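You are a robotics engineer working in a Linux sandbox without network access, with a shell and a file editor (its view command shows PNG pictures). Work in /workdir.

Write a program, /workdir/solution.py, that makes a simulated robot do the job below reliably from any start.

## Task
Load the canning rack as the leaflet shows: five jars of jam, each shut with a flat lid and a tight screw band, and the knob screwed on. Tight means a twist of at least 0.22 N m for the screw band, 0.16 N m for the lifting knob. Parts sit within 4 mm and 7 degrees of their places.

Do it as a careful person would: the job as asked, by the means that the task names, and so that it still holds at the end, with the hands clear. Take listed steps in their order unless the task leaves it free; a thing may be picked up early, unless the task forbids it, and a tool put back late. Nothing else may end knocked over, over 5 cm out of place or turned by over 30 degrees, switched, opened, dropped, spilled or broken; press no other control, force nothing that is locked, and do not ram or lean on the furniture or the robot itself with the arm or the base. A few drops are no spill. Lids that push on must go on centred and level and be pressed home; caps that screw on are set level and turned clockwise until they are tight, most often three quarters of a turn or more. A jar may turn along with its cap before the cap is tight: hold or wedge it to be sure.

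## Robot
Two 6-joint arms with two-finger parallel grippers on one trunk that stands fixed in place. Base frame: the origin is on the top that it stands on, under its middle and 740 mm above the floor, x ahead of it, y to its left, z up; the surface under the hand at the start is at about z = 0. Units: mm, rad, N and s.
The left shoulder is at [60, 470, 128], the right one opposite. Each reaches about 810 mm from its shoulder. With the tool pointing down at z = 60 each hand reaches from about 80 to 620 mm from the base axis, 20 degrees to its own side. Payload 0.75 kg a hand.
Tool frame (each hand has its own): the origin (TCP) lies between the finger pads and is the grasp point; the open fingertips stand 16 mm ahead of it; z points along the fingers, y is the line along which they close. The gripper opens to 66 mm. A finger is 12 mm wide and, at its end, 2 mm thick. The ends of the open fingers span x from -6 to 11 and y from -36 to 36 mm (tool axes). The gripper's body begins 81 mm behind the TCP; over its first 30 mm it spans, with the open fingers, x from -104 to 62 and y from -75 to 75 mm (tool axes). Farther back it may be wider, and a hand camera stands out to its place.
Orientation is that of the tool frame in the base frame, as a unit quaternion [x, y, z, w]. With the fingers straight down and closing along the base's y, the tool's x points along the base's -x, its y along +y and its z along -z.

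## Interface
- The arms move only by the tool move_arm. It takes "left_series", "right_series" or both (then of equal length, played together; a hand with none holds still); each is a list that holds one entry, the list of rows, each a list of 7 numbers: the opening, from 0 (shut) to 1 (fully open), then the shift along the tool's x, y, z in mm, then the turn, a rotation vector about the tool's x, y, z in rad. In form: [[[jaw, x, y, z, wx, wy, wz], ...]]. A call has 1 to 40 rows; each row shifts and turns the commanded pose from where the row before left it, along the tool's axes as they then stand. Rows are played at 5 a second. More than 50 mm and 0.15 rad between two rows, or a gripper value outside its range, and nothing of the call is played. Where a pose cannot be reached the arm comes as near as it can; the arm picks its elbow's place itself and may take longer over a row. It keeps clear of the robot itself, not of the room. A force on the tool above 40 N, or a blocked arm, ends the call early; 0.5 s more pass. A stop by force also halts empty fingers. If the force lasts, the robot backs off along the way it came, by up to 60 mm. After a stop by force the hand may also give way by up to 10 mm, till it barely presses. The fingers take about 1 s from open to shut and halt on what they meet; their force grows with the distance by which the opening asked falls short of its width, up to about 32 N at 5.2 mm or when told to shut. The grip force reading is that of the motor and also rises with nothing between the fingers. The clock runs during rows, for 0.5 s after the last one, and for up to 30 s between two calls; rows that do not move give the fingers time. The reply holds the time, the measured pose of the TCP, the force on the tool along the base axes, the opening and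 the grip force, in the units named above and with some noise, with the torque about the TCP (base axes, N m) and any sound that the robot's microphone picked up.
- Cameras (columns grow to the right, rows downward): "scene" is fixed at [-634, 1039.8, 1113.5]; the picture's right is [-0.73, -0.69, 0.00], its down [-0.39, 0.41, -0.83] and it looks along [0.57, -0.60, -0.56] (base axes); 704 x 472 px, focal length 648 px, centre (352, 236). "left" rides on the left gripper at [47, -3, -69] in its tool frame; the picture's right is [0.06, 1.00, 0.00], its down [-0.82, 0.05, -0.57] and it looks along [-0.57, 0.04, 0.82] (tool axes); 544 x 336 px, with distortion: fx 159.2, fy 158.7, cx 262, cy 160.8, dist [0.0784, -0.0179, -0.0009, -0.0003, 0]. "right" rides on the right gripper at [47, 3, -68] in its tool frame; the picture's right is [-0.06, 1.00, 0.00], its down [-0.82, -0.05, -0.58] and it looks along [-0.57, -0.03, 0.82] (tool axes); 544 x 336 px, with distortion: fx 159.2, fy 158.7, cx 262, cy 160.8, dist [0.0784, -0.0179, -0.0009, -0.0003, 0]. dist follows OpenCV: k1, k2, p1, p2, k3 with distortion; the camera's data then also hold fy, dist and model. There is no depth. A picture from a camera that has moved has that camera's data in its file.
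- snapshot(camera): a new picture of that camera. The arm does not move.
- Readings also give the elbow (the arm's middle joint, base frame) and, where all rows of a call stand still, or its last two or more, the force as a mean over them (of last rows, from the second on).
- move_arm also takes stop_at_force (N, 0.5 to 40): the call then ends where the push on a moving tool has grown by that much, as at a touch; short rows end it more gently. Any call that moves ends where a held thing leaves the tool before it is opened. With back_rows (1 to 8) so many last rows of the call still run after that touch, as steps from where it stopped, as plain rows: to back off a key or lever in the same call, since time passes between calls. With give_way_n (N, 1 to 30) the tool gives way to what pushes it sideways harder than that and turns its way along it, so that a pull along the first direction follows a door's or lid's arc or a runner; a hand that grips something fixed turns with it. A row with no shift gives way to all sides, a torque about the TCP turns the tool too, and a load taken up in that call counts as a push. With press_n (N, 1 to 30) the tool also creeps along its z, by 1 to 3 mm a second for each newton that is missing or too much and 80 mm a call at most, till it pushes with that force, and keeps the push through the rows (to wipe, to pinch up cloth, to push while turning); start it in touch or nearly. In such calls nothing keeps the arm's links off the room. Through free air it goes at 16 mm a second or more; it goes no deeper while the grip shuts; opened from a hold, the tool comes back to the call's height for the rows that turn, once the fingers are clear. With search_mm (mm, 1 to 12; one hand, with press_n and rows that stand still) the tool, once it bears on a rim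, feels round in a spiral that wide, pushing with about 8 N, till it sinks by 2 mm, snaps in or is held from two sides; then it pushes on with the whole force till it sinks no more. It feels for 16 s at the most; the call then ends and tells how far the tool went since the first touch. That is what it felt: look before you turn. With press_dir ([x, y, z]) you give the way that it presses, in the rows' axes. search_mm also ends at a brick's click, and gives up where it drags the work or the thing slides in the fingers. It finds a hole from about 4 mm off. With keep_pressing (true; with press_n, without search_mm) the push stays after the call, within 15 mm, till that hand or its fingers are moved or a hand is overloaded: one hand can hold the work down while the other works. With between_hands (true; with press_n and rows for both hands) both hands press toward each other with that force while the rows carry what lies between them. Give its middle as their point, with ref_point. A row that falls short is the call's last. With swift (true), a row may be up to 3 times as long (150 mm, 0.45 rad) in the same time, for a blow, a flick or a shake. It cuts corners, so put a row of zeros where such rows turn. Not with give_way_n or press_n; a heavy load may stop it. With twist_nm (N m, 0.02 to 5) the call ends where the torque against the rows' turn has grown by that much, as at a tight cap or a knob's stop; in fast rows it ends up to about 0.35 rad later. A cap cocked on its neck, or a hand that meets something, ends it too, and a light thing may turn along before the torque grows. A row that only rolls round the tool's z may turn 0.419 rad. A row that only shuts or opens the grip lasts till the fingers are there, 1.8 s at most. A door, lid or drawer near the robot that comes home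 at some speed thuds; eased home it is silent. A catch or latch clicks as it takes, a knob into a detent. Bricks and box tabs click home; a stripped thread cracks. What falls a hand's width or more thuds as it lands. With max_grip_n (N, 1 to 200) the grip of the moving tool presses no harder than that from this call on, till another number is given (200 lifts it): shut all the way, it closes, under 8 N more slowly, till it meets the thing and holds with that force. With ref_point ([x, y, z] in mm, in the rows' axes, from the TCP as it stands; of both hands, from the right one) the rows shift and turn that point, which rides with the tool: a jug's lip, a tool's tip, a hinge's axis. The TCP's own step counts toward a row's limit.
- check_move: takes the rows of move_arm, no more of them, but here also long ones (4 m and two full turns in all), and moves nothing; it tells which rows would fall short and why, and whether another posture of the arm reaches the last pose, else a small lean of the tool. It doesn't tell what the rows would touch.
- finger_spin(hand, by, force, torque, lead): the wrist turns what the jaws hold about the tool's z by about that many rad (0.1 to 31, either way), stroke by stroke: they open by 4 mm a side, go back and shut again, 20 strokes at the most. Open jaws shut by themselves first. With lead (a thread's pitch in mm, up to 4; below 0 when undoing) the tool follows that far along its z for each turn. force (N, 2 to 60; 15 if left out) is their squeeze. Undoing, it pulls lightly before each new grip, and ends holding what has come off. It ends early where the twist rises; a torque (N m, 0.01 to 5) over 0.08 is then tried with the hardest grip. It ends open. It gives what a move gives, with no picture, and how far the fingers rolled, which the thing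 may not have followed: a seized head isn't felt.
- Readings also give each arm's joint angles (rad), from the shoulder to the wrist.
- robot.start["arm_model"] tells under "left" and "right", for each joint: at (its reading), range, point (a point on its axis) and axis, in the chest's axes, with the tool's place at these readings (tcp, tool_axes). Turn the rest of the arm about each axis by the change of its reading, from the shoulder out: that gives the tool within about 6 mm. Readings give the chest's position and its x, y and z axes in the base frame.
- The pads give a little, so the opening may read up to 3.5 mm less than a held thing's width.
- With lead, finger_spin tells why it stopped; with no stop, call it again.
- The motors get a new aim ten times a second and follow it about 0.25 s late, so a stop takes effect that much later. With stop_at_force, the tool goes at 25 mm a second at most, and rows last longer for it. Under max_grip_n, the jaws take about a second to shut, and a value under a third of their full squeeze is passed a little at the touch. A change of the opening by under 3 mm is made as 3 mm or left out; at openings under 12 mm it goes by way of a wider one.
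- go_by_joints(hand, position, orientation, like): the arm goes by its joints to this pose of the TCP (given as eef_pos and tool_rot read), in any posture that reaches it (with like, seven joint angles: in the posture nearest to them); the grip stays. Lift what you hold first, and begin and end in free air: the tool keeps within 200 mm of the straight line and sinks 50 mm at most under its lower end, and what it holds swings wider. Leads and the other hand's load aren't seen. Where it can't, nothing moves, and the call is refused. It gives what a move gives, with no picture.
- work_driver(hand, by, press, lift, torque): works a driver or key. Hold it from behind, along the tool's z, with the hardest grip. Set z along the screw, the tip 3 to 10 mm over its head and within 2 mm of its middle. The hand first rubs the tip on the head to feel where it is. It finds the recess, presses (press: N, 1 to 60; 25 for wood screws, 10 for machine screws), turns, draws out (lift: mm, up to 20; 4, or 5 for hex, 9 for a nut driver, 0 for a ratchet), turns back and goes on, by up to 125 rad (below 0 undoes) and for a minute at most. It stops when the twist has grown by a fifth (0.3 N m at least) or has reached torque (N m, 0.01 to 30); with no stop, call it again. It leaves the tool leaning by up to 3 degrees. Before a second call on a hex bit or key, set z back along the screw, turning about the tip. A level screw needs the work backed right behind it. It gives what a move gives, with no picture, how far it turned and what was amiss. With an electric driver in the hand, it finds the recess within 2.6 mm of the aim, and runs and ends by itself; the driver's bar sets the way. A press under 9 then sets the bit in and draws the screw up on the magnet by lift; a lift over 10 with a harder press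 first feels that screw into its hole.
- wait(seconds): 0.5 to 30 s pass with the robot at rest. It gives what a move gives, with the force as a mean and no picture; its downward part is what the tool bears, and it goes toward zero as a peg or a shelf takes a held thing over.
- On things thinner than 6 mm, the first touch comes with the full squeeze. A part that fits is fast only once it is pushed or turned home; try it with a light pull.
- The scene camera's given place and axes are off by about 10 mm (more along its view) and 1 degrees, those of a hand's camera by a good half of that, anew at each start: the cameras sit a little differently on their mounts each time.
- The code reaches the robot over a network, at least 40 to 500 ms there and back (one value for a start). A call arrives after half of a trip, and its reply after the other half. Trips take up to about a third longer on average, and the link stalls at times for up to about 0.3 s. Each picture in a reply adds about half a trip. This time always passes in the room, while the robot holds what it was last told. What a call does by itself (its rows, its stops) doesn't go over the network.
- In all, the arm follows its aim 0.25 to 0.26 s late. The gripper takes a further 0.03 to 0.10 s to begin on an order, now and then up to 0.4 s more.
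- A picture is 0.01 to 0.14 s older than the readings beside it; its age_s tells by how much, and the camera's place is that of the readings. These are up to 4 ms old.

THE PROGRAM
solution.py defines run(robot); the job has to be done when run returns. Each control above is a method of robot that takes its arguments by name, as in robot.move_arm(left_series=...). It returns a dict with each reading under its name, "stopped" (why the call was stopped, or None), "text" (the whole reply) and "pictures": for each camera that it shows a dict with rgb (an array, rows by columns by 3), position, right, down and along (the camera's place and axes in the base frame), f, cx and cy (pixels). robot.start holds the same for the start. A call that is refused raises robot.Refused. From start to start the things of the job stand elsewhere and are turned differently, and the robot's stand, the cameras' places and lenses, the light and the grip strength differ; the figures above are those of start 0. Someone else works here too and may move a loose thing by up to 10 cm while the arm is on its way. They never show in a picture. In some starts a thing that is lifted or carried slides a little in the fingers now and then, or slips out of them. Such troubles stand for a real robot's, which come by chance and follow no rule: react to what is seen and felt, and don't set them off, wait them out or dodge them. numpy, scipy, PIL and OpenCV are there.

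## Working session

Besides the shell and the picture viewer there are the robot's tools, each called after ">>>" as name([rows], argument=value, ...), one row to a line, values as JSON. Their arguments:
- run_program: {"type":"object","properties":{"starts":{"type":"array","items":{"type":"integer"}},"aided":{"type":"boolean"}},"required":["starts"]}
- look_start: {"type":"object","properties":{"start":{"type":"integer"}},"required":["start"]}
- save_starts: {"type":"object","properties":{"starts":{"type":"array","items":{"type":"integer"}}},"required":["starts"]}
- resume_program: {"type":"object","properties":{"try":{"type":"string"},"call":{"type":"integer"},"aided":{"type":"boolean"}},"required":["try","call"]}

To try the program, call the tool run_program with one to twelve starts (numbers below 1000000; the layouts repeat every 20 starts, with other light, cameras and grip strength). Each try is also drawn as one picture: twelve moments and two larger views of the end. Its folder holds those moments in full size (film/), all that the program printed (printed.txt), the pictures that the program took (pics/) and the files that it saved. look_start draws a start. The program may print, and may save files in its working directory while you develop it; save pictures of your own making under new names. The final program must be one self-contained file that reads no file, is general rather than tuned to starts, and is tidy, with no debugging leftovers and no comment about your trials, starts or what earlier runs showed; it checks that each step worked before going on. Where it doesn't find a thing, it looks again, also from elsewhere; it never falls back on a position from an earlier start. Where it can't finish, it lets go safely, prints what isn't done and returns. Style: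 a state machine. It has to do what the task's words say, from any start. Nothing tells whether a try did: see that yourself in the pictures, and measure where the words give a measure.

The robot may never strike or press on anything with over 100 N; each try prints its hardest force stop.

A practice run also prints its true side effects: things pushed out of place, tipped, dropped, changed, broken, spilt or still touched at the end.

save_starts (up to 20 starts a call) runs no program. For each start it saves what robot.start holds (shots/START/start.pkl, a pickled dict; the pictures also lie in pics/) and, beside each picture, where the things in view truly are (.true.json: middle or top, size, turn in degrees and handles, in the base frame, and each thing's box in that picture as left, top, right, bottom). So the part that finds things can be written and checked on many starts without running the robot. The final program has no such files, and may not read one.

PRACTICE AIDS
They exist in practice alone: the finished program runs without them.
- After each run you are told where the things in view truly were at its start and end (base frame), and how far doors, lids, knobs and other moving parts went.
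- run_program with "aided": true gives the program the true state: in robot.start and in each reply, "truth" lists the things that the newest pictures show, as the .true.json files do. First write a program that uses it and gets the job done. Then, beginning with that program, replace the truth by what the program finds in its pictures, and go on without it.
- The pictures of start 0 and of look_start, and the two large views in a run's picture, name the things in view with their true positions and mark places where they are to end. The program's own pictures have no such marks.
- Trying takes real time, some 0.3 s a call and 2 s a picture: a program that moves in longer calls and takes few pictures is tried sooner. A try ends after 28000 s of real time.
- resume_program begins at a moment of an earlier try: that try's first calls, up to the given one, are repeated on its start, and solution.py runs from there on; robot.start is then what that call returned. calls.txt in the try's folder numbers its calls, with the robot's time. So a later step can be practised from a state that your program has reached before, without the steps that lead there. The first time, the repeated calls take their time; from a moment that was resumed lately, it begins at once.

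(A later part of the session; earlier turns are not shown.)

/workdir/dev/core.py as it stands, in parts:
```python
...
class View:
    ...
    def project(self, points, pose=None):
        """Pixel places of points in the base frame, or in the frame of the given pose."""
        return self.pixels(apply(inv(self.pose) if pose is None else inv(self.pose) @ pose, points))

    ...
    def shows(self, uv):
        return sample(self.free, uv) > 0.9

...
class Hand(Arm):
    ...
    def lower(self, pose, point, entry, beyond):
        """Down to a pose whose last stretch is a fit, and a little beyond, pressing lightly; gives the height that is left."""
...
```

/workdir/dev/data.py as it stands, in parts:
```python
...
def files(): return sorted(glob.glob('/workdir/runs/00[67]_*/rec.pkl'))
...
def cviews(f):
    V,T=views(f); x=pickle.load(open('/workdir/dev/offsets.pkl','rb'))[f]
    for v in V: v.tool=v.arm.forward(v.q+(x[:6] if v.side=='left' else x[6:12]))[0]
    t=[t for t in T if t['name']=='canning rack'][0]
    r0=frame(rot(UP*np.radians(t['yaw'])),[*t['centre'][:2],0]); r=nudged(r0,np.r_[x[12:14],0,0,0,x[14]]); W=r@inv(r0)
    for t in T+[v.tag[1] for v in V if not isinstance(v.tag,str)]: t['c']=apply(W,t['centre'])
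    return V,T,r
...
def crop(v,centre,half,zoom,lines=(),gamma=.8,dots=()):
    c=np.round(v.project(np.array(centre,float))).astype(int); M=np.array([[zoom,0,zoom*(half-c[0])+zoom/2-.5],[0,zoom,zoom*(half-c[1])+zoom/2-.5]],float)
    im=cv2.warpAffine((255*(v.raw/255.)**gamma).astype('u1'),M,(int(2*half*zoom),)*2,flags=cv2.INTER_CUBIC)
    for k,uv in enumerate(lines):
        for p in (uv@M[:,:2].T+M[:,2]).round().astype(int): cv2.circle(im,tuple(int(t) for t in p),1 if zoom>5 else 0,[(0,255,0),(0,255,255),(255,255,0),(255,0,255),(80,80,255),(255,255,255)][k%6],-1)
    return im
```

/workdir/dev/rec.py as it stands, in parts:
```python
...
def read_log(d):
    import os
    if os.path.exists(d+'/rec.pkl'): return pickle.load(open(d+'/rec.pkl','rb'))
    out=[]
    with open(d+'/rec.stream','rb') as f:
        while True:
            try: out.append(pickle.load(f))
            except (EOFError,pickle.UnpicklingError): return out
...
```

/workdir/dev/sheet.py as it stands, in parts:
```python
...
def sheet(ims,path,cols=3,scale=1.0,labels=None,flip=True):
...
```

```bash
cd /workdir; cat dev/harness.py dev/exp.py dev/rec.py dev/build.py; cat solution.py; ls runs | tail -20; ls dev
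```

```text
"""dev only: runs a Job with checkpoints; resumes from a checkpoint"""
import sys,pickle,traceback,time,os,json; sys.path.insert(0,'/workdir/dev')
import core
from core import *
from rec import Recorder
np.set_printoptions(precision=2,suppress=True,linewidth=200)
KINDS={k.name:k for k in (JAR,LID,BAND,KNOB)}
class P(pickle.Pickler):
    def persistent_id(s,o):
        if isinstance(o,Recorder): return 'robot'
        if isinstance(o,Kind): return o.name
def save(job,state,robot):
    os.makedirs('ck',exist_ok=True); P(open('ck/%03d.pkl'%robot.n,'wb')).dump((job,state.__name__ if state else None))
def load(path,robot):
    class U(pickle.Unpickler):
        def persistent_load(s,i): return robot if i=='robot' else KINDS[i]
    job,name=U(open(path,'rb')).load()
    if robot is not None: robot.n=int(os.path.basename(path)[:-4])
    return job,name
def loop(job,state,robot,stop=None):
    try:
        while state:
            save(job,state,robot); print('[%d] %s'%(robot.n,state.__name__),job.kind.name if job.kind else '',job.slots.index(job.slot) if job.slot in job.slots else '','t=%.0f'%max(h.reply['time'] for h in job.hands.values()),flush=True)
            if stop and stop(job,state): break
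            robot.tag=state.__name__
            state=job.step(state)
        save(job,state,robot); print('[%d] end'%robot.n,[s.stage for s in job.slots],job.post.stage)
    except Exception: traceback.print_exc(file=sys.stdout)
    finally: robot.save()
from harness import *
def tr(robot,near):
    s=''; y={}
    for t in sorted(robot.truth or [],key=lambda t:t['name']):
        m=np.array(t['centre'])
        if (np.linalg.norm(m[:2]-near[:2])<25 or 'rack' in t['name']) and 'lid' not in t['name']: s+=' %s %s y%d t%d'%(t['name'][-4:],m.astype(int),t['yaw'],t['tilt']); y[t['name'][-3:]]=t['yaw']
    return s+(' rel %d'%((y['jar']-y['and'])%360) if 'jar' in y and 'and' in y else '')
def end(robot):
    robot.save(); print('\n'*3+' '*2000)
import pickle, zlib, numpy as np
class Recorder:
    """wraps the robot; logs calls to rec.stream, one pickle each"""
    def __init__(s,robot,keep_truth=True):
        s._r=robot; s.start=robot.start; s.Refused=robot.Refused; s.tag=None; s.truth=robot.start.get('truth'); s.n=0
        s.f=open('rec.stream','wb'); pickle.dump(('start',{},robot.start),s.f)
    def __getattr__(s,name):
        f=getattr(s._r,name)
        def g(**k):
            r=f(**k); s.n+=1; pickle.dump((name,dict(k,tag=s.tag,n=s.n),r),s.f); s.f.flush()
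            if r.get('truth') is not None: s.truth=r['truth']
            return r
        return g
    def save(s): s.f.flush()
def read_log(d):
    import os
    if os.path.exists(d+'/rec.pkl'): return pickle.load(open(d+'/rec.pkl','rb'))
    out=[]
    with open(d+'/rec.stream','rb') as f:
        while True:
            try: out.append(pickle.load(f))
            except (EOFError,pickle.UnpicklingError): return out
def shots(path):
    """[(tag, side, picture, last move reply, truth)]"""
    log=pickle.load(open(path,'rb')); last=log[0][2]; out=[]
    for n,k,r in log[1:]:
        if n=='snapshot': out.append((k['tag'],k['camera'],r['pictures'][k['camera']],last,r.get('truth')))
        elif 'time' in r: last=r
    return log[0][2],out
import glob,sys
def core(): return ''.join(open(f).read() for f in sorted(glob.glob('/workdir/dev/p[0-9]_*.py')))
if __name__=='__main__':
    open('/workdir/dev/core.py','w').write(core())
    if len(sys.argv)>1 and sys.argv[1]=='final':
        head=open('/workdir/dev/head.txt').read()
        open('/workdir/solution.py','w').write(head+''.join(l for l in core().splitlines(True) if not l.rstrip().endswith('#dbg')))
import sys,os; sys.path.insert(0,'/workdir/dev')
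from exp import *
def kn(robot):
    return ' '.join('%s %s y%d t%d'%(t['name'][-4:],t['centre'],t['yaw'],t['tilt']) for t in robot.truth or [] if t['name'] in('lifting knob','canning rack'))
def peek(job,robot):
    hand=job.right; p=hand.pose; hand.let_go(); hand.move(frame(p[:3,:3],[*p[:2,3],165])); v=hand.look()
    seen,q=fit_thing(KNOB,[v],job.seat,[2.5,2.5,5,.03,.03]); print('peek',kn(robot),seen[:3,3],q); return seen
def run(robot):
    robot=Recorder(robot); job,_=load('/workdir/runs/017_start1001/ck/069.pkl',robot)
    try:
        hand=job.right; seat=job.seat; heading=hand.bearing(seat[:3,3])
        hand.fly(hand.above(job.setting(hand,seat,heading),hand.carry_height),hand.carry_height)
        view=hand.look(); hand.check_hold(view); print(job.follow_rack(view,True)); seat=job.seat
        pose=job.setting(hand,seat,heading); foot=apply(hand.held,-26*UP); hand.line_up(pose,foot,8); place=apply(pose,foot)
        for h in np.arange(5,-12,-2.):
            hand.inch(foot,place+h*UP,free=False); left=apply(hand.pose,foot)-place; print('down',h,left,kn(robot))
            if left[2]>h+3.5: break
        seen=peek(job,robot); total=0
        for stroke in range(12):
            hand.play(hand.roll(-2.7-hand.q[5]*hand.roll_sign))
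            hand.settle_at(frame(hand.pose[:3,:3],seen[:3,3]+5*UP),within=1.5,step=12); hand.grip(32); top=hand.pose; tw=[]
            rows=hand.bear(4)
            for k in range(3):
                hand.play(rows+hand.roll(1.8)); rows=[]; total+=1.8; tw.append(hand.twist)
            print('turn %.1f'%total,hand.pose[:3,3]-top[:3,3],np.array(tw),hand.width,hand.reply['text'][-200:] if 'sound' in hand.reply['text'] else '')
            seen=peek(job,robot)
    except Exception: traceback.print_exc(file=sys.stdout)
    print('='*3000)
009_start3
010_start3
011_start3
012_start3
013_start3
014_start3
015_start3
016_start42
016_start43
016_start47
016_start51
016_start54
017_start1001
017_start1005
017_start62
017_start63
017_start67
017_start71
017_start74
018_start1001
__pycache__
bias.py
build.py
core.py
data.py
dettest.py
dims.py
exp.py
finger.pkl
fingerba.py
fric.py
geo.py
harness.py
kin.py
kinfit.pkl
kinfit.py
kinobs.pkl
lagdata.py
lagfit.py
lib0.py
lidview.py
mounts.pkl
nomtest.py
nomtest2.py
offsets.pkl
old6
old_job.txt
p1_base.py
p2_arm.py
p3_view.py
p4_things.py
p5_hand.py
p6_job.py
rack0.py
rack1.py
rack2.py
rackposes.pkl
racks.pkl
rec.py
release.py
sheet.py
vis0.py
```

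```bash
cd /workdir; tail -n 90 runs/018_start1001/printed.txt 2>/dev/null | cut -c1-220; ls shots | head -50; cat shots/0/pics/*scene*.true.json | head -c 3000
```

```text
    held [ 2.5 -0.   3. ] [-0.02  0.01 -1.  ] 0.61 was [2.8 0.  2.9] [ 0.01  0.   -1.  ] 30.2
    rack 96 75 [-0.1   0.3  -0.85 -0.   -0.   -0.  ]
True
      inch [ 0.6   0.22 -2.11]
      inch [-1.1  -1.23 -1.04]
      inch [ 2.05  0.25 -0.63]
      inch [-1.29  0.04 -0.63]
down 5.0 [1.1  0.75 5.02] rack [204.0, -38.0, 50.0] y-115 t0
down 3.0 [ 0.17 -0.86  1.92] rack [204.0, -39.0, 50.0] y-115 t0
down 1.0 [ 0.17 -0.86  1.92] rack [204.0, -39.0, 50.0] y-115 t0
down -1.0 [ 0.2  -0.47  1.91] rack [204.0, -39.0, 50.0] y-115 t0
down -3.0 [ 0.26 -0.35  1.85] rack [204.0, -39.0, 50.0] y-115 t0
peek rack [204.0, -39.0, 50.0] y-115 t0 [206.52 -33.95 123.02] 0.5588235294117647
turn 5.4 [-1.12  1.01 -0.81] [ 0.    0.06 -0.05] 29.9 
peek rack [204.0, -38.0, 50.0] y-115 t0 [206.62 -34.38 121.27] 0.6323529411764706
turn 10.8 [-0.27 -1.38 -0.92] [0.03 0.02 0.02] 30.2 
peek rack [203.0, -41.0, 50.0] y-115 t0 [206.12 -37.36 120.19] 0.6911764705882353
turn 16.2 [ 1.64 -3.01 -0.89] [ 0.02 -0.    0.07] 30.1 
peek rack [203.0, -45.0, 50.0] y-115 t0 [205.36 -41.13 119.3 ] 0.6818181818181818
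turn 21.6 [ 0.65 -0.9  -1.29] [-0.01  0.01  0.06] 30.2 
peek rack [203.0, -46.0, 50.0] y-115 t0 [205.49 -41.86 118.27] 0.7352941176470589
turn 27.0 [ 0.26 -0.18 -0.56] [0.07 0.03 0.06] 29.8 
peek rack [203.0, -46.0, 50.0] y-115 t0 [205.42 -41.98 117.46] 0.7164179104477612
turn 32.4 [ 0.26 -0.5  -0.67] [0.03 0.02 0.07] 29.8 
peek rack [203.0, -46.0, 50.0] y-115 t0 [205.18 -42.27 116.55] 0.696969696969697
turn 37.8 [-0.14 -0.84 -0.61] [ 0.06 -0.    0.31] 29.4 
peek rack [202.0, -48.0, 50.0] y-116 t0 [204.95 -44.45 116.16] 0.6865671641791045
turn 43.2 [ -1.73  -2.91 -11.19] [0.4  0.24 0.13] 29.1 
peek rack [200.0, -47.0, 50.0] y65 t0 [202.75 -43.13 116.14] 0.6212121212121212
turn 48.6 [-1.34 -4.35 -8.99] [0.38 0.26 0.09] 29.9 
peek rack [198.0, -48.0, 50.0] y-152 t0 [200.64 -40.64 124.38] 0.29850746268656714
turn 54.0 [10.69 -5.84 -2.67] [-0.01  0.04  0.02] 0.0 
peek rack [177.0, -46.0, 50.0] y-154 t0 [203.4  -32.29 129.41] 0.3333333333333333
Traceback (most recent call last):
  File "solution.py", line 21, in run
    hand.settle_at(frame(hand.pose[:3,:3],seen[:3,3]+5*UP),within=1.5,step=12); hand.grip(32); top=hand.pose; tw=[]
                                                                                ~~~~~~~~~^^^^
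  File "/workdir/dev/core.py", line 862, in grip
    raise Trouble(f"the {self.side} fingers shut to {self.width:.0f} mm on a thing of {width:.0f} mm")
core.Trouble: the right fingers shut to 0 mm on a thing of 32 mm
============================================================================================================================================================================================================================
0
1
10
11
12
13
14
15
16
17
18
19
2
3
4
5
6
7
8
9
{"time_s": 0.0, "things": [{"name": "canning rack", "centre": [404.0, -63.0, 50.0], "size": [208.0, 208.0, 100.0], "yaw": -89.0, "tilt": 0, "foot_top_z": [0.0, 100.0], "box": [318, 227, 389, 277]}, {"name": "canning jar", "centre": [288.0, -244.0, 41.0], "size": [55.0, 55.0, 66.0], "yaw": 36.0, "tilt": 0, "foot_top_z": [8.0, 74.0], "box": [414, 220, 433, 246]}, {"name": "flat lid", "centre": [291.0, 107.0, 19.0], "size": [50.0, 50.0, 5.0], "yaw": 90.0, "tilt": 0, "foot_top_z": [16.0, 21.0], "box": [331, 289, 350, 301]}, {"name": "canning jar", "centre": [383.0, -258.0, 41.0], "size": [55.0, 55.0, 66.0], "yaw": 93.0, "tilt": 0, "foot_top_z": [8.0, 74.0], "box": [392, 206, 411, 233]}, {"name": "flat lid", "centre": [375.0, 107.0, 19.0], "size": [50.0, 50.0, 5.0], "yaw": 90.0, "tilt": 0, "foot_top_z": [16.0, 21.0], "box": [309, 275, 327, 287]}, {"name": "canning jar", "centre": [492.0, -278.0, 41.0], "size": [55.0, 55.0, 66.0], "yaw": -81.0, "tilt": 0, "foot_top_z": [8.0, 74.0], "box": [370, 192, 388, 216]}, {"name": "flat lid", "centre": [459.0, 107.0, 19.0], "size": [50.0, 50.0, 5.0], "yaw": 90.0, "tilt": 0, "foot_top_z": [16.0, 21.0]}, {"name": "canning jar", "centre": [302.0, -349.0, 41.0], "size": [55.0, 55.0, 66.0], "yaw": 93.0, "tilt": 0, "foot_top_z": [8.0, 74.0], "box": [432, 204, 450,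 231]}, {"name": "flat lid", "centre": [291.0, 189.0, 19.0], "size": [50.0, 50.0, 5.0], "yaw": 90.0, "tilt": 0, "foot_top_z": [16.0, 21.0], "box": [308, 303, 328, 317]}, {"name": "canning jar", "centre": [388.0, -344.0, 41.0], "size": [55.0, 55.0, 66.0], "yaw": 93.0, "tilt": 0, "foot_top_z": [8.0, 74.0], "box": [409, 195, 427, 221]}, {"name": "flat lid", "centre": [375.0, 189.0, 19.0], "size": [50.0, 50.0, 5.0], "yaw": 90.0, "tilt": 0, "foot_top_z": [16.0, 21.0]}, {"name": "screw band", "centre": [326.0, 266.0, 16.0], "size": [57.0, 57.0, 15.0], "yaw": 90.0, "tilt": 0, "foot_top_z": [8.0, 23.0], "box": [275, 311, 284, 329]}, {"name": "screw band", "centre": [510.0, 205.0, 13.0], "size": [57.0, 57.0, 15.0], "yaw": 21.0, "tilt": 13, "foot_top_z": [-2.0, 29.0], "box": [248, 271, 269, 286]}, {"name": "screw band", "centre": [451.0, 306.0, 16.0], "size": [57.0, 57.0, 15.0], "yaw": -166.0, "tilt": 0, "foot_top_z": [8.0, 23.0], "box": [232, 296, 254, 315]}, {"name": "screw band", "centre": [461.0, 401.0, 13.0], "size": [57.0, 57.0, 15.0], "yaw": -116.0, "tilt": 12, "foot_top_z": [-2.0, 29.0], "box": [199, 312, 223, 333]}, {"name": "screw band", "centre": [304.0, 370.0, 16.0], "size": [57.0, 57.0, 15.0], "yaw": -16.0, "tilt": 0, "foot_top_z": [8.0, 23.0], "box": [249, 335, 273, 356]}]}
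```

```bash
cd /workdir; cat dev/data.py dev/sheet.py; ls runs | head -60 | tr '\n' ' '; python3 - <<'E'
import sys; sys.path.insert(0,'dev')
from rec import *
import glob
for d in sorted(glob.glob('runs/00[67]_*'),key=lambda d:int(d.split('start')[1])):
    try: log=read_log(d)
    except Exception as e: print(d,e); continue
    ks=[]
    for n,k,r in log:
        for t in (r.get('truth') or []):
            if 'knob' in t['name']: ks.append((k.get('tag'),t['centre'],t['size'],t['yaw'],t['tilt'],t['foot_top_z']))
    print(d,len(ks),ks[-1:] )
E
```

```text
import sys,glob,pickle,os,types; sys.path.insert(0,'/workdir/dev')
from core import *
from rec import shots
from sheet import sheet
np.set_printoptions(precision=2,suppress=True,linewidth=200)
def files(): return sorted(glob.glob('/workdir/runs/00[67]_*/rec.pkl'))
class Fake:
    def __init__(s,start): s.start=start
def nominal(st,h):
    a=Arm(Fake(st),h); return inv(a.tool)@camera_pose(st['pictures'][h])
def truth_all(st,S):
    known=[]
    for T in [st['truth']]+[s[4] for s in S]:
        for t in T or []:
            if not any(k['name']==t['name'] and np.linalg.norm(np.array(k['centre'])-t['centre'])<20 for k in known): known.append(t)
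    return known
def views(f):
    M=pickle.load(open('/workdir/dev/mounts.pkl','rb')); st,S=shots(f); out=[]
    arms={h:Arm(Fake(st),h) for h in('left','right')}; nom={h:nominal(st,h) for h in arms}
    for tag,h,pic,r,T in [('start',h,st['pictures'][h],st,None) for h in arms]+S:
        a=arms[h]; a.read(r); tool=camera_pose(pic)@inv(nom[h]); v=View(pic,tool,M[f,h],r[h+'_width'])
        v.q=a.solve(tool,a.q); v.tag=tag; v.side=h; v.arm=a; v.read=tool; v.raw=pic['rgb']; out.append(v)
    return out,truth_all(st,S)
def cviews(f):
    V,T=views(f); x=pickle.load(open('/workdir/dev/offsets.pkl','rb'))[f]
    for v in V: v.tool=v.arm.forward(v.q+(x[:6] if v.side=='left' else x[6:12]))[0]
    t=[t for t in T if t['name']=='canning rack'][0]
    r0=frame(rot(UP*np.radians(t['yaw'])),[*t['centre'][:2],0]); r=nudged(r0,np.r_[x[12:14],0,0,0,x[14]]); W=r@inv(r0)
    for t in T+[v.tag[1] for v in V if not isinstance(v.tag,str)]: t['c']=apply(W,t['centre'])
    return V,T,r
def circle(r,z,n=90,c=(0,0)): a=np.linspace(0,2*np.pi,n); return np.stack([c[0]+r*np.cos(a),c[1]+r*np.sin(a),0*a+z],1)
def crop(v,centre,half,zoom,lines=(),gamma=.8,dots=()):
    c=np.round(v.project(np.array(centre,float))).astype(int); M=np.array([[zoom,0,zoom*(half-c[0])+zoom/2-.5],[0,zoom,zoom*(half-c[1])+zoom/2-.5]],float)
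    im=cv2.warpAffine((255*(v.raw/255.)**gamma).astype('u1'),M,(int(2*half*zoom),)*2,flags=cv2.INTER_CUBIC)
    for k,uv in enumerate(lines):
        for p in (uv@M[:,:2].T+M[:,2]).round().astype(int): cv2.circle(im,tuple(int(t) for t in p),1 if zoom>5 else 0,[(0,255,0),(0,255,255),(255,255,0),(255,0,255),(80,80,255),(255,255,255)][k%6],-1)
    return im
import cv2, numpy as np
def sheet(ims,path,cols=3,scale=1.0,labels=None,flip=True):
    out=[]
    for i,im in enumerate(ims):
        im=np.ascontiguousarray(im[::-1,::-1] if flip else im)
        if scale!=1: im=cv2.resize(im,None,fx=scale,fy=scale,interpolation=cv2.INTER_CUBIC if scale>1 else cv2.INTER_AREA)
        if im.ndim==2: im=np.dstack([im]*3)
        im=np.ascontiguousarray(im[:,:,::-1])
        cv2.putText(im,str(labels[i] if labels else i),(5,18),0,0.55,(0,255,255),1)
        out.append(im)
    H=max(o.shape[0] for o in out); W=max(o.shape[1] for o in out)
    out=[np.pad(o,((0,H-o.shape[0]),(0,W-o.shape[1]),(0,0))) for o in out]
    while len(out)%cols: out.append(np.zeros_like(out[0]))
    cv2.imwrite(path,np.vstack([np.hstack(out[i:i+cols]) for i in range(0,len(out),cols)]))
002_start0 003_start0 003_start3 004_start0 004_start3 005_start0 006_start20 006_start21 006_start22 006_start23 006_start24 006_start25 006_start26 006_start27 006_start28 006_start29 007_start30 007_start31 007_start32 007_start33 007_start34 007_start35 007_start36 007_start37 007_start38 007_start39 008_start3 009_start3 010_start3 011_start3 012_start3 013_start3 014_start3 015_start3 016_start42 016_start43 016_start47 016_start51 016_start54 017_start1001 017_start1005 017_start62 017_start63 017_start67 017_start71 017_start74 018_start1001 runs/006_start20 0 []
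runs/006_start21 2 [('half', [425.0, -329.0, 21.0], [32.0, 32.0, 26.0], -37.0, 0, [8.0, 34.0])]
runs/006_start22 0 []
runs/006_start23 0 []
runs/006_start24 0 []
runs/006_start25 14 [(('near', {'name': 'flat lid', 'centre': [459.0, 107.0, 19.0], 'size': [50.0, 50.0, 5.0], 'yaw': 90.0, 'tilt': 0, 'foot_top_z': [16.0, 21.0]}), [484.0, -348.0, 21.0], [32.0, 32.0, 26.0], -91.0, 0, [8.0, 34.0])]
runs/006_start26 39 [(('near', {'name': 'flat lid', 'centre': [454.0, 105.0, 19.0], 'size': [50.0, 50.0, 5.0], 'yaw': 91.0, 'tilt': 0, 'foot_top_z': [16.0, 21.0]}), [499.0, -387.0, 13.0], [32.0, 32.0, 26.0], 127.0, 0, [0.0, 26.0])]
runs/006_start27 0 []
runs/006_start28 0 []
runs/006_start29 5 [(('near', {'name': 'flat lid', 'centre': [454.0, 98.0, 19.0], 'size': [50.0, 50.0, 5.0], 'yaw': 89.0, 'tilt': 0, 'foot_top_z': [16.0, 21.0]}), [498.0, -360.0, 21.0], [32.0, 32.0, 26.0], -76.0, 0, [8.0, 34.0])]
runs/007_start30 16 [(('near', {'name': 'flat lid', 'centre': [454.0, 103.0, 19.0], 'size': [50.0, 50.0, 5.0], 'yaw': 88.0, 'tilt': 0, 'foot_top_z': [16.0, 21.0]}), [514.0, -334.0, 13.0], [32.0, 32.0, 26.0], -54.0, 0, [0.0, 26.0])]
runs/007_start31 16 [(('near', {'name': 'flat lid', 'centre': [409.0, 157.0, 19.0], 'size': [50.0, 50.0, 5.0], 'yaw': 90.0, 'tilt': 0, 'foot_top_z': [16.0, 21.0]}), [333.0, -275.0, 21.0], [32.0, 32.0, 26.0], -83.0, 0, [8.0, 34.0])]
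runs/007_start32 0 []
runs/007_start33 14 [(('near', {'name': 'flat lid', 'centre': [462.0, 116.0, 19.0], 'size': [50.0, 50.0, 5.0], 'yaw': 95.0, 'tilt': 0, 'foot_top_z': [16.0, 21.0]}), [450.0, -380.0, 21.0], [32.0, 32.0, 26.0], 107.0, 0, [8.0, 34.0])]
runs/007_start34 0 []
runs/007_start35 0 []
runs/007_start36 2 [(('near', {'name': 'flat lid', 'centre': [399.0, 143.0, 19.0], 'size': [50.0, 50.0, 5.0], 'yaw': 83.0, 'tilt': 0, 'foot_top_z': [16.0, 21.0]}), [434.0, -267.0, 21.0], [32.0, 32.0, 26.0], -3.0, 0, [8.0, 34.0])]
runs/007_start37 11 [(('near', {'name': 'flat lid', 'centre': [459.0, 157.0, 19.0], 'size': [50.0, 50.0, 5.0], 'yaw': 90.0, 'tilt': 0, 'foot_top_z': [16.0, 21.0]}), [416.0, -336.0, 21.0], [32.0, 32.0, 26.0], 14.0, 0, [8.0, 34.0])]
runs/007_start38 5 [(('near', {'name': 'screw band', 'centre': [464.0, 251.0, 13.0], 'size': [57.0, 57.0, 15.0], 'yaw': 171.0, 'tilt': 12, 'foot_top_z': [-1.0, 28.0]}), [462.0, -387.0, 13.0], [32.0, 32.0, 26.0], -44.0, 0, [0.0, 26.0])]
runs/007_start39 0 []
```

```bash
cd /workdir; cat > dev/t1.py <<'E'
from data import *
ims=[];lab=[]
for f in files():
    n=int(f.split('start')[1].split('/')[0])
    if n not in (20,21,26): continue
    V,T,r=cviews(f)
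    if n==20: 
        c=np.array([509,-401,16.])
        t0=[t for t in T if t['name']=='canning rack'][0]; c=c+np.r_[(t0['c']-t0['centre'])[:2],0]
    else: c=[t for t in T if 'knob' in t['name']][0]['c']
    L=[]
    for v in V:
        uv=v.project(c)
        if v.side=='right' and v.shows(uv) and (uv>20).all() and (uv<v.size-20).all(): L.append((np.linalg.norm(v.eye-c),v))
    L.sort(key=lambda t:t[0])
    for d,v in L[:4]:
        ims.append(crop(v,c,36,4.5)); lab.append('%d d%d %s'%(n,d,v.tag if isinstance(v.tag,str) else v.tag[0]))
sheet(ims,'v/a.png',4,labels=lab)
E
cd dev && python3 t1.py 2>&1 | tail -3; cd ..; ls -la v/a.png dev/v/a.png 2>/dev/null
```

```text
-rw-r--r-- 1 agent agent 1442012 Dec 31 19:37 v/a.png
```

```bash
cd /workdir; PYTHONPATH=dev python3 dev/t1.py 2>&1 | tail -3; ls -la v/a.png
```

```text
  File "/workdir/dev/core.py", line 5, in <module>
    import cv2
ModuleNotFoundError: No module named 'cv2'
-rw-r--r-- 1 agent agent 1442012 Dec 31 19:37 v/a.png
```

View /workdir/v/a.png

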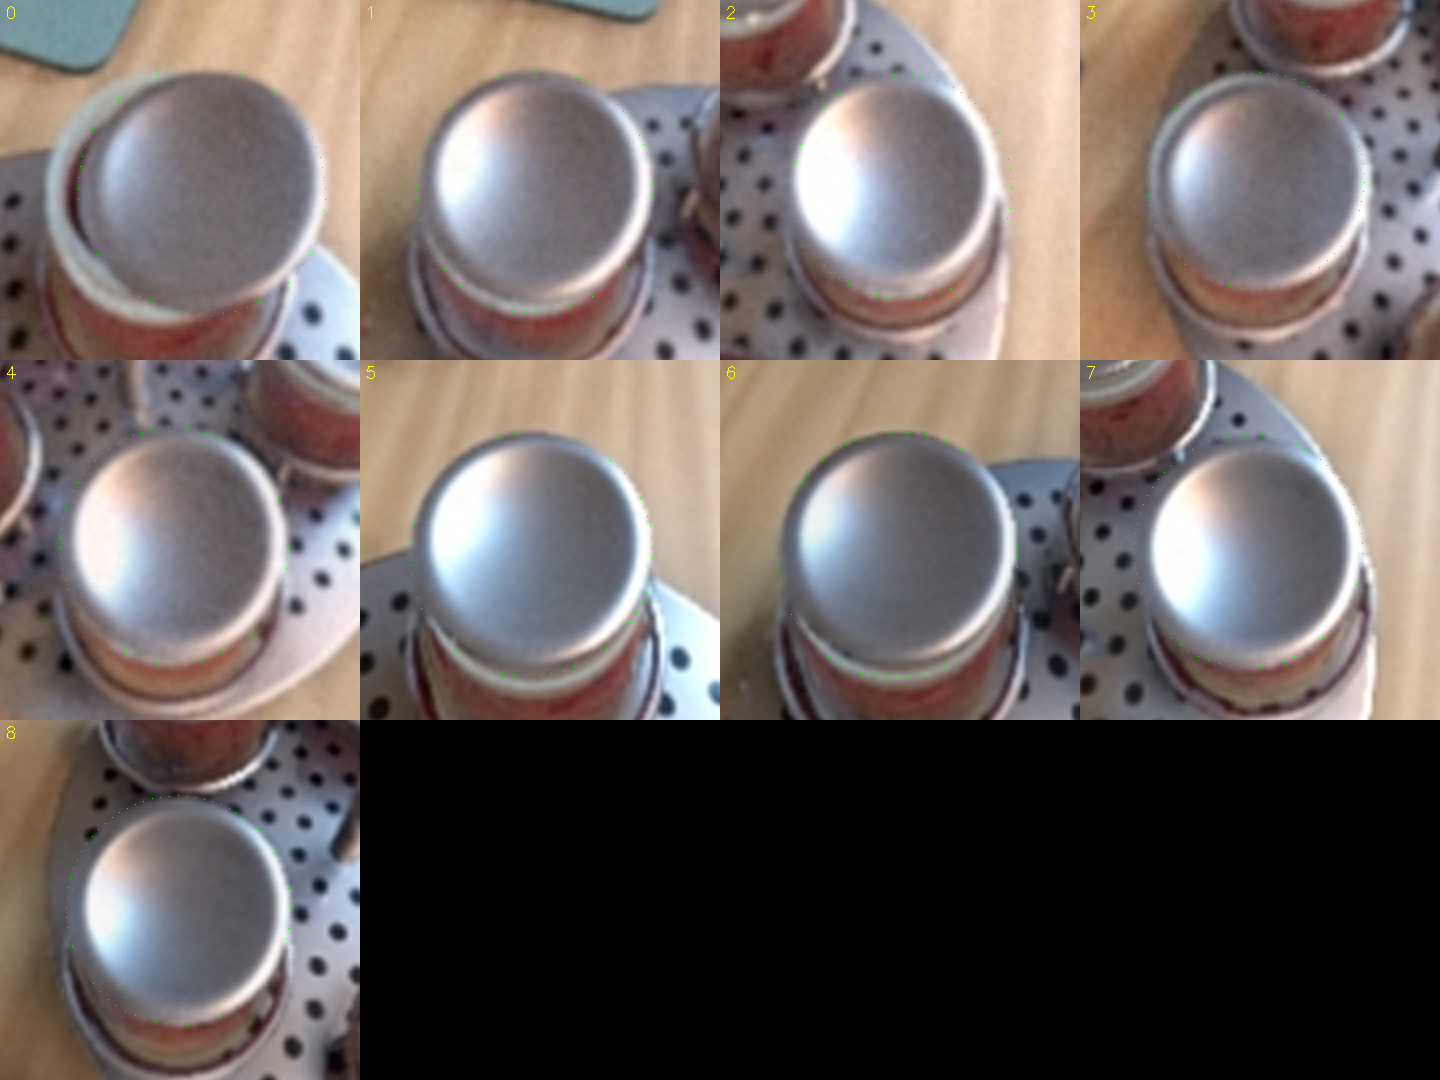

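```bash
cd /workdir; python3 dev/t1.py 2>&1 | tail -3; ls -la v/a.png
```

```text
-rw-r--r-- 1 agent agent 996448 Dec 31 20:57 v/a.png
```

View /workdir/v/a.png

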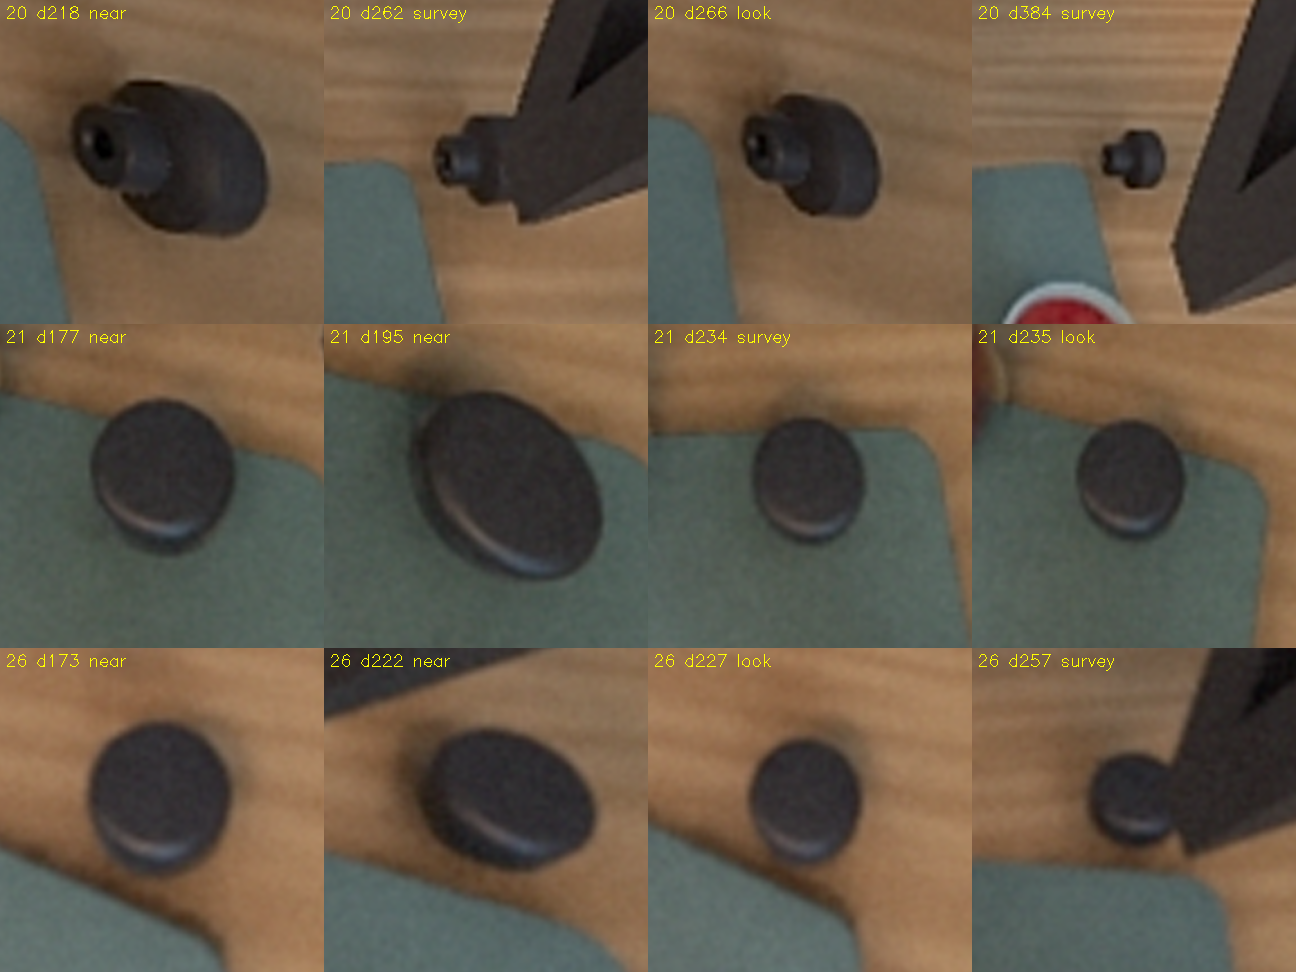

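```bash
cd /workdir; grep -n -B3 -A1 "slipped" runs/016_*/printed.txt runs/017_*/printed.txt runs/008*/printed.txt | cut -c1-200 | head -60; grep -h "held" runs/016_*/printed.txt runs/017_*/printed.txt | awk '{print}' | python3 -c "
import sys,re,numpy as np
for l in sys.stdin:
    v=[float(x) for x in re.findall(r'-?\d+\.?\d*',l)]
    if len(v)>=14 and np.linalg.norm(np.array(v[:3])-v[7:10])>2.5: print(l.rstrip())
"; ls runs/016_start42
```

```text
runs/016_start54/printed.txt-66-    at [ 0.94 -0.58  0.43  0.   -0.   -0.  ]
runs/016_start54/printed.txt-67-    held [ 2.8  0.2 -7.9] [ 0.02  0.   -1.  ] 0.92 was [ 2.2  0.  -8. ] [-0. -0. -1.]
runs/016_start54/printed.txt-68-[172] place jar 3 t=330
runs/016_start54/printed.txt:69:    TROUBLE the jar slipped out of the fingers
runs/016_start54/printed.txt-70-[177] plan jar 3 t=337
    held [ 4.1  0.  14.1] [-0.16  0.01 -0.99] 0.65 was [ 2.6  0.1 11.4] [-0.15  0.01 -0.99] 48.8
calls.txt
ck
film
film.png
pics
printed.txt
rec.pkl
solution.py
```

```bash
cd /workdir; sed -n 60,100p runs/016_start54/printed.txt | cut -c1-200; python3 - <<'E'
import sys; sys.path.insert(0,'dev')
from rec import *
log=read_log('runs/016_start54')
for n,k,r in log:
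    if 168<=k.get('n',0)<=182 or (not k.get('n') and False):
        print(k.get('n'),n,r.get('time'),r.get('right_eef_pos'),r.get('right_width'),r.get('stopped'),[l for l in r['text'].split('\n') if 'sound' in l.lower()], len(k.get('right_series',[[]])[0]))
print(len(log), log[5][1].keys())
E
```

```text
    placed [272.8 -72.7  74. ] [ 1.24  0.84  2.   -0.04  0.01] 0.89 1.00
[164] plan jar 0 t=317
[164] find jar 3 t=317
    guess [ 113.14 -247.21   68.48] [-0.22  0.01  0.98] 1.3369647776066909
[166] pick jar 3 t=321
    near [ 114.2 -247.7   69.4] [-0.2   0.    0.98] 0.93 1.00 0.0
    at [ 0.94 -0.58  0.43  0.   -0.   -0.  ]
    held [ 2.8  0.2 -7.9] [ 0.02  0.   -1.  ] 0.92 was [ 2.2  0.  -8. ] [-0. -0. -1.]
[172] place jar 3 t=330
    TROUBLE the jar slipped out of the fingers
[177] plan jar 3 t=337
[177] find jar 3 t=337
    guess [ 266.43 -335.64   73.78] [0.03 0.04 1.  ] 0.5768845847716366
[179] pick jar 3 t=340
    near [ 265.7 -335.4   73.5] [ 0.   -0.02  1.  ] 0.96 1.00 0.0
    at [-0.38  1.    0.37  0.01  0.    0.  ]
    held [ 2.8  0.1 -9.2] [ 0.02  0.01 -1.  ] 0.91 was [ 2.5  0.  -8.1] [ 0.    0.01 -1.  ]
[186] place jar 3 t=350
    held [ 2.8  0.2 -9.3] [ 0.02  0.01 -1.  ] 0.96 was [ 2.8  0.1 -9.2] [ 0.02  0.01 -1.  ]
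    rack 38 28 [ 2.03 -0.59  0.33 -0.   -0.    0.  ]
    over 2.5 [1.85 0.55 1.1 ]
    down [-1.76 -2.18  8.55 -0.01  0.01 -0.  ] [0.7, -3.3, -2.5]
    held [ 3.  -0.1 -6.9] [-0.07 -0.   -1.  ] 0.22 was [ 2.8  0.2 -9.3] [ 0.02  0.01 -1.  ]
    held [ 7.1  0.6 -6.2] [ 0.12 -0.04 -0.99] 0.27 was [ 2.8  0.2 -9.3] [ 0.02  0.01 -1.  ]
    over 7.0 [ 0.18 -0.29  1.03]
    down [ 3.2   0.74 13.27  0.01 -0.   -0.02] [-0.1, 0.8, -9.2]
    held [ 2.5 -0.2 -6.1] [-0.05 -0.   -1.  ] 0.24 was [ 2.8  0.2 -9.3] [ 0.02  0.01 -1.  ]
    held [ 2.4 -0.3 -5.8] [-0.04 -0.01 -1.  ] 0.26 was [ 2.8  0.2 -9.3] [ 0.02  0.01 -1.  ]
    over 2.5 [-0.11 -0.16 -0.68]
    down [-0.62  0.63  8.66  0.01  0.    0.01] [-1.3, -4.2, 23.2]
    held [ 3.2 -0.1 -7.4] [-0.07  0.01 -1.  ] 0.27 was [ 2.8  0.2 -9.3] [ 0.02  0.01 -1.  ]
    held [ 3.   0.1 -6.7] [-0.06 -0.01 -1.  ] 0.25 was [ 2.8  0.2 -9.3] [ 0.02  0.01 -1.  ]
    over 3.5 [ 0.09 -0.42 -0.57]
    down [ 0.88  2.06 25.56  0.03 -0.01 -0.02] [-2.0, -3.9, 0.2]
    held [ 2.9 -0.3 -7. ] [-0.07  0.   -1.  ] 0.22 was [ 2.8  0.2 -9.3] [ 0.02  0.01 -1.  ]
    held [ 2.2  0.1 -5.2] [-0.04 -0.02 -1.  ] 0.21 was [ 2.8  0.2 -9.3] [ 0.02  0.01 -1.  ]
    over 2.5 [-0.88  0.06 -1.4 ]
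    down [ 0.51  3.65 25.33  0.03 -0.01 -0.02] [-1.6, -3.4, 1.5]
    held [ 3.1 -0.1 -7.4] [-0.07 -0.   -1.  ] 0.24 was [ 2.8  0.2 -9.3] [ 0.02  0.01 -1.  ]
    held [ 1.8  0.2 -4. ] [-0.02 -0.05 -1.  ] 0.26 was [ 2.8  0.2 -9.3] [ 0.02  0.01 -1.  ]
    over 2.5 [ 1.13 -0.36  0.45]
389 dict_keys(['camera', 'tag'])
```

```bash
cd /workdir; python3 - <<'E'
import sys; sys.path.insert(0,'dev')
from rec import *
from sheet import sheet
log=read_log('runs/016_start54'); ims=[]
for i,(n,k,r) in enumerate(log):
    if 168<=i<=180:
        print(i,n,r.get('time'),r.get('right_eef_pos'),r.get('right_width'),r.get('stopped'),[l for l in r['text'].split('\n') if 'sound' in l.lower()], len(k.get('right_series',[[]])[0]),[(t['centre'],t['tilt']) for t in r.get('truth') or [] if 'jar' in t['name']] if n=='snapshot' else '')
        if n=='snapshot': ims.append(r['pictures']['right']['rgb'])
sheet(ims,'v/a.png',2)
E
```

```text
168 snapshot None None None None [] 0 [([116.0, -250.0, 37.0], 12), ([244.0, 4.0, 39.0], 0), ([164.0, 11.0, 39.0], 0), ([267.0, -74.0, 39.0], 0), ([263.0, -337.0, 41.0], 0)]
169 move_arm 325.8 [122.0, -243.8, 64.5] 65.7 None [] 8 
170 move_arm 327.5 [122.0, -243.7, 64.4] 54.0 None [] 3 
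171 move_arm 329.5 [122.0, -243.3, 113.8] 54.0 None [] 6 
172 snapshot None None None None [] 0 [([116.0, -249.0, 87.0], 11), ([244.0, 4.0, 39.0], 0), ([164.0, 11.0, 39.0], 0), ([267.0, -74.0, 39.0], 0), ([263.0, -337.0, 41.0], 0)]
173 move_arm 331.5 [123.5, -244.6, 175.5] 54.0 None [] 3 
174 move_arm 334.4 [143.1, -63.5, 172.8] 48.6 None [] 10 
175 snapshot None None None None [] 0 [([134.0, -67.0, 140.0], 2), ([244.0, 4.0, 39.0], 0), ([164.0, 11.0, 39.0], 0), ([267.0, -74.0, 39.0], 0), ([263.0, -337.0, 41.0], 0)]
176 move_arm 335.9 [143.2, -63.3, 173.0] 48.6 None [] 0 
177 move_arm 337.0 [143.2, -63.2, 173.1] 48.6 None [] 1 
178 move_arm 339.9 [271.3, -341.2, 170.5] 65.7 None [] 10 
179 snapshot None None None None [] 0 [([134.0, -67.0, 39.0], 0), ([244.0, 4.0, 39.0], 0), ([164.0, 11.0, 39.0], 0), ([267.0, -74.0, 39.0], 0), ([263.0, -337.0, 41.0], 0)]
180 move_arm 342.1 [268.6, -339.4, 117.4] 65.7 None [] 4 
```

View /workdir/v/a.png

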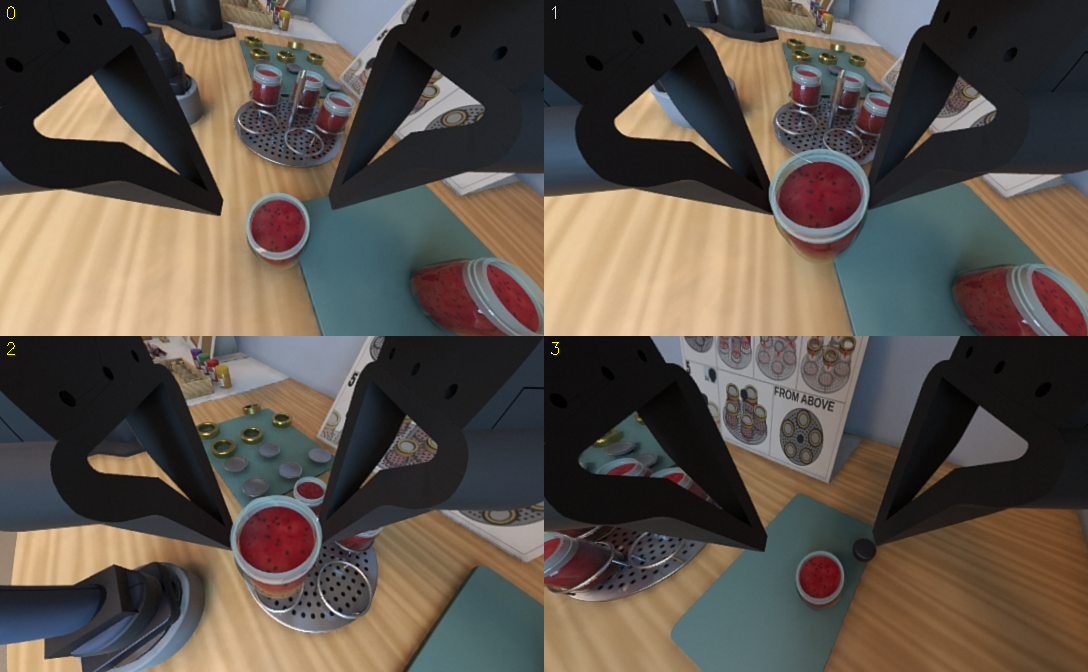

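```bash
cd /workdir; grep -h "twists" runs/017_*/printed.txt | cut -c1-200; grep -h "after" runs/017_*/printed.txt | cut -c1-120; grep -n "\[2[0-3][0-9]\]" -A7 runs/017_start67/printed.txt | cut -c1-170 | head -60
```

```text
    twists [0.02 0.12 0.29 0.43 0.61] [ 0.28  0.07  0.28  0.   -0.01 -0.03] [-0.08, 0.37, 0.52] 55.6
    twists [-0.04  0.15  0.23  0.4   0.36  0.46] [-0.05 -0.18 -0.2   0.02 -0.02 -0.07] [-0.28, 0.35, 0.3] 55.6
    twists [0.01 0.19 0.3  0.47] [-0.04  0.07  0.04 -0.01 -0.01 -0.02] [0.22, 0.33, 0.34] 55.6
    twists [-0.09  0.23  0.44  0.47] [-0.03  0.29  0.24 -0.01  0.   -0.01] [0.23, -0.44, 0.33] 55.2
    twists [0.05 0.28 0.34 0.48] [ 0.18 -0.04 -0.07 -0.    0.01 -0.01] [0.05, -0.16, 0.45] 55.2
    twists [-0.03  0.22  0.4   0.52] [ 0.2  -0.5  -0.18 -0.   -0.   -0.01] [0.01, 0.22, 0.49] 55.1
    twists [-0.04  0.22  0.39  0.38  0.46] [ 0.08 -0.12 -0.28  0.01 -0.02 -0.04] [-0.02, 0.28, 0.39] 55.7
    twists [-0.06  0.21  0.36  0.49] [ 0.15  0.28  0.03 -0.   -0.   -0.01] [0.1, 0.09, 0.48] 55.7
    twists [0.1  0.26 0.31 0.57] [ 0.21  0.39 -0.1   0.   -0.   -0.01] [0.08, -0.45, 0.47] 55.2
    twists [0.09 0.31 0.5 ] [-0.06  0.02 -0.1  -0.    0.   -0.01] [-0.01, -0.4, 0.35] 55.7
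    twists [0.04 0.31 0.4  0.47] [ 0.49 -0.03 -0.14  0.   -0.01 -0.02] [-0.6, 0.2, 0.28] 55.7
    twists [0.   0.1  0.27 0.38 0.55] [ 0.7  -0.24  0.12  0.01 -0.02 -0.04] [-0.05, 0.42, 0.42] 55.7
    twists [-0.07  0.21  0.41  0.54] [ 0.12  0.    0.01 -0.01 -0.   -0.02] [0.11, 0.35, 0.42] 55.8
    twists [-0.04  0.18  0.45] [ 0.01  0.01  0.    0.    0.   -0.  ] [-0.38, -0.24, 0.36] 56.0
    twists [-0.09  0.2   0.39  0.44  0.65] [-1.1  -0.21  0.12 -0.    0.01 -0.02] [-0.2, -0.48, 0.48] 55.8
    twists [0.01 0.18 0.29 0.38 0.45 0.55] [-0.    0.64 -0.06  0.01 -0.02 -0.05] [0.13, 0.34, 0.51] 55.2
    twists [0.06 0.22 0.39 0.48] [ 0.08 -0.02 -0.21  0.01 -0.01 -0.02] [-0.53, 0.07, 0.33] 55.6
    twists [-0.01  0.23  0.43  0.63] [ 0.11  0.02  0.02 -0.   -0.   -0.  ] [0.13, 0.19, 0.59] 55.6
    twists [0.07 0.11 0.32 0.45] [ 0.14 -0.13 -0.23  0.    0.01 -0.02] [-0.17, -0.14, 0.44] 55.6
    twists [0.01 0.14 0.35 0.38 0.59] [-0.05  0.08 -0.21 -0.01  0.01 -0.03] [-0.21, -0.3, 0.55] 56.0
    after [ 202.3 -104.4   76.2] [-0.23 -1.37 -3.66  0.   -0.02] 0.85
    after [272.9 -64.5  75.5] [-0.18 -0.96 -5.33 -0.   -0.01] 0.83
    after [141.5 -50.5  76.6] [ 0.13 -0.94 -5.    0.01  0.  ] 0.81
    after [254.   15.8  76.8] [-0.61 -0.74 -3.29 -0.01 -0.  ] 0.86
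    after [175.2  21.6  76.8] [ 0.54 -2.11 -3.99 -0.   -0.01] 0.83
    after [ 199.9 -105.1   76.3] [ 1.32 -0.82 -3.94 -0.01 -0.03] 0.87
    after [271.9 -63.7  75.6] [ 2.07 -2.07 -5.97 -0.01 -0.01] 0.87
    after [138.6 -50.7  77.1] [-1.16 -0.3  -4.62  0.02 -0.01] 0.84
    after [252.1  16.8  77. ] [ 0.14 -2.31 -4.6  -0.   -0.  ] 0.88
    after [173.2  24.4  78.1] [ 1.89 -1.97 -3.44  0.01  0.  ] 0.77
    after [ 202.5 -103.1   75.5] [ 0.85  0.83 -5.59  0.01  0.  ] 0.86
    after [273.1 -61.9  74.8] [ 0.37 -1.86 -7.03 -0.   -0.02] 0.87
    after [141.3 -49.6  75.9] [ 1.59 -0.15 -5.02  0.01 -0.02] 0.81
    after [253.2  17.1  76.2] [ 0.35 -2.51 -5.34  0.02  0.02] 0.79
    after [173.9  23.1  76.3] [ 2.09 -0.54 -3.19  0.01 -0.04] 0.85
    after [ 201.1 -120.4   75.7] [ 0.29 -1.4  -4.17 -0.01 -0.06] 0.81
    after [272.6 -80.2  77. ] [ 1.12 -0.79 -4.7   0.   -0.  ] 0.90
    after [140.5 -69.2  76.6] [ 1.95 -0.82 -3.16 -0.01 -0.04] 0.79
    after [254.1   0.9  75.9] [ 1.59 -1.34 -4.93 -0.02 -0.05] 0.83
    after [172.5   6.   76.8] [ 2.4  -1.14 -3.55 -0.   -0.03] 0.80
128:[203] recover jar 4 t=311
129:[207] plan jar 4 t=316
130:[207] find jar 4 t=316
131-    guess [ 185.72 -367.07   72.21] [-0.24 -0.03  0.97] 0.4 2.2865406580858707
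132:[211] pick jar 4 t=329
133-    near [ 184.6 -367.    69.6] [-0.24 -0.02  0.97] 1.00 0.98 0.4
134-      inch [-3.81  0.05 13.16]
135-      inch [-4.36  0.01 15.04]
136-      inch [-4.87 -0.1  16.09]
137-      inch [-5.3  -0.12 17.18]
138-    at [-5.76 -0.28 19.  ] [-0.   -0.    0.01]
139-pick: the right fingers shut to 48 mm on a thing of 55 mm
--
141:[221] recover jar 4 t=342
142:[225] plan jar 4 t=347
143:[225] find jar 4 t=347
144-    guess [ 185.54 -368.15   71.98] [-0.23 -0.03  0.97] 0.4 2.282077990157146
145:[229] pick jar 4 t=360
146-    near [ 184.3 -368.    69.8] [-0.23 -0.02  0.97] 0.98 0.98 0.4
147-      inch [-6.97 -0.   14.07]
148-      inch [-6.81  0.2  13.07]
149-      inch [-7.12  0.18 14.33]
150-      inch [-7.28  0.14 15.54]
151-    at [-7.75  0.15 17.5 ] [-0.01  0.02  0.  ]
152-pick: the right fingers shut to 48 mm on a thing of 55 mm
```

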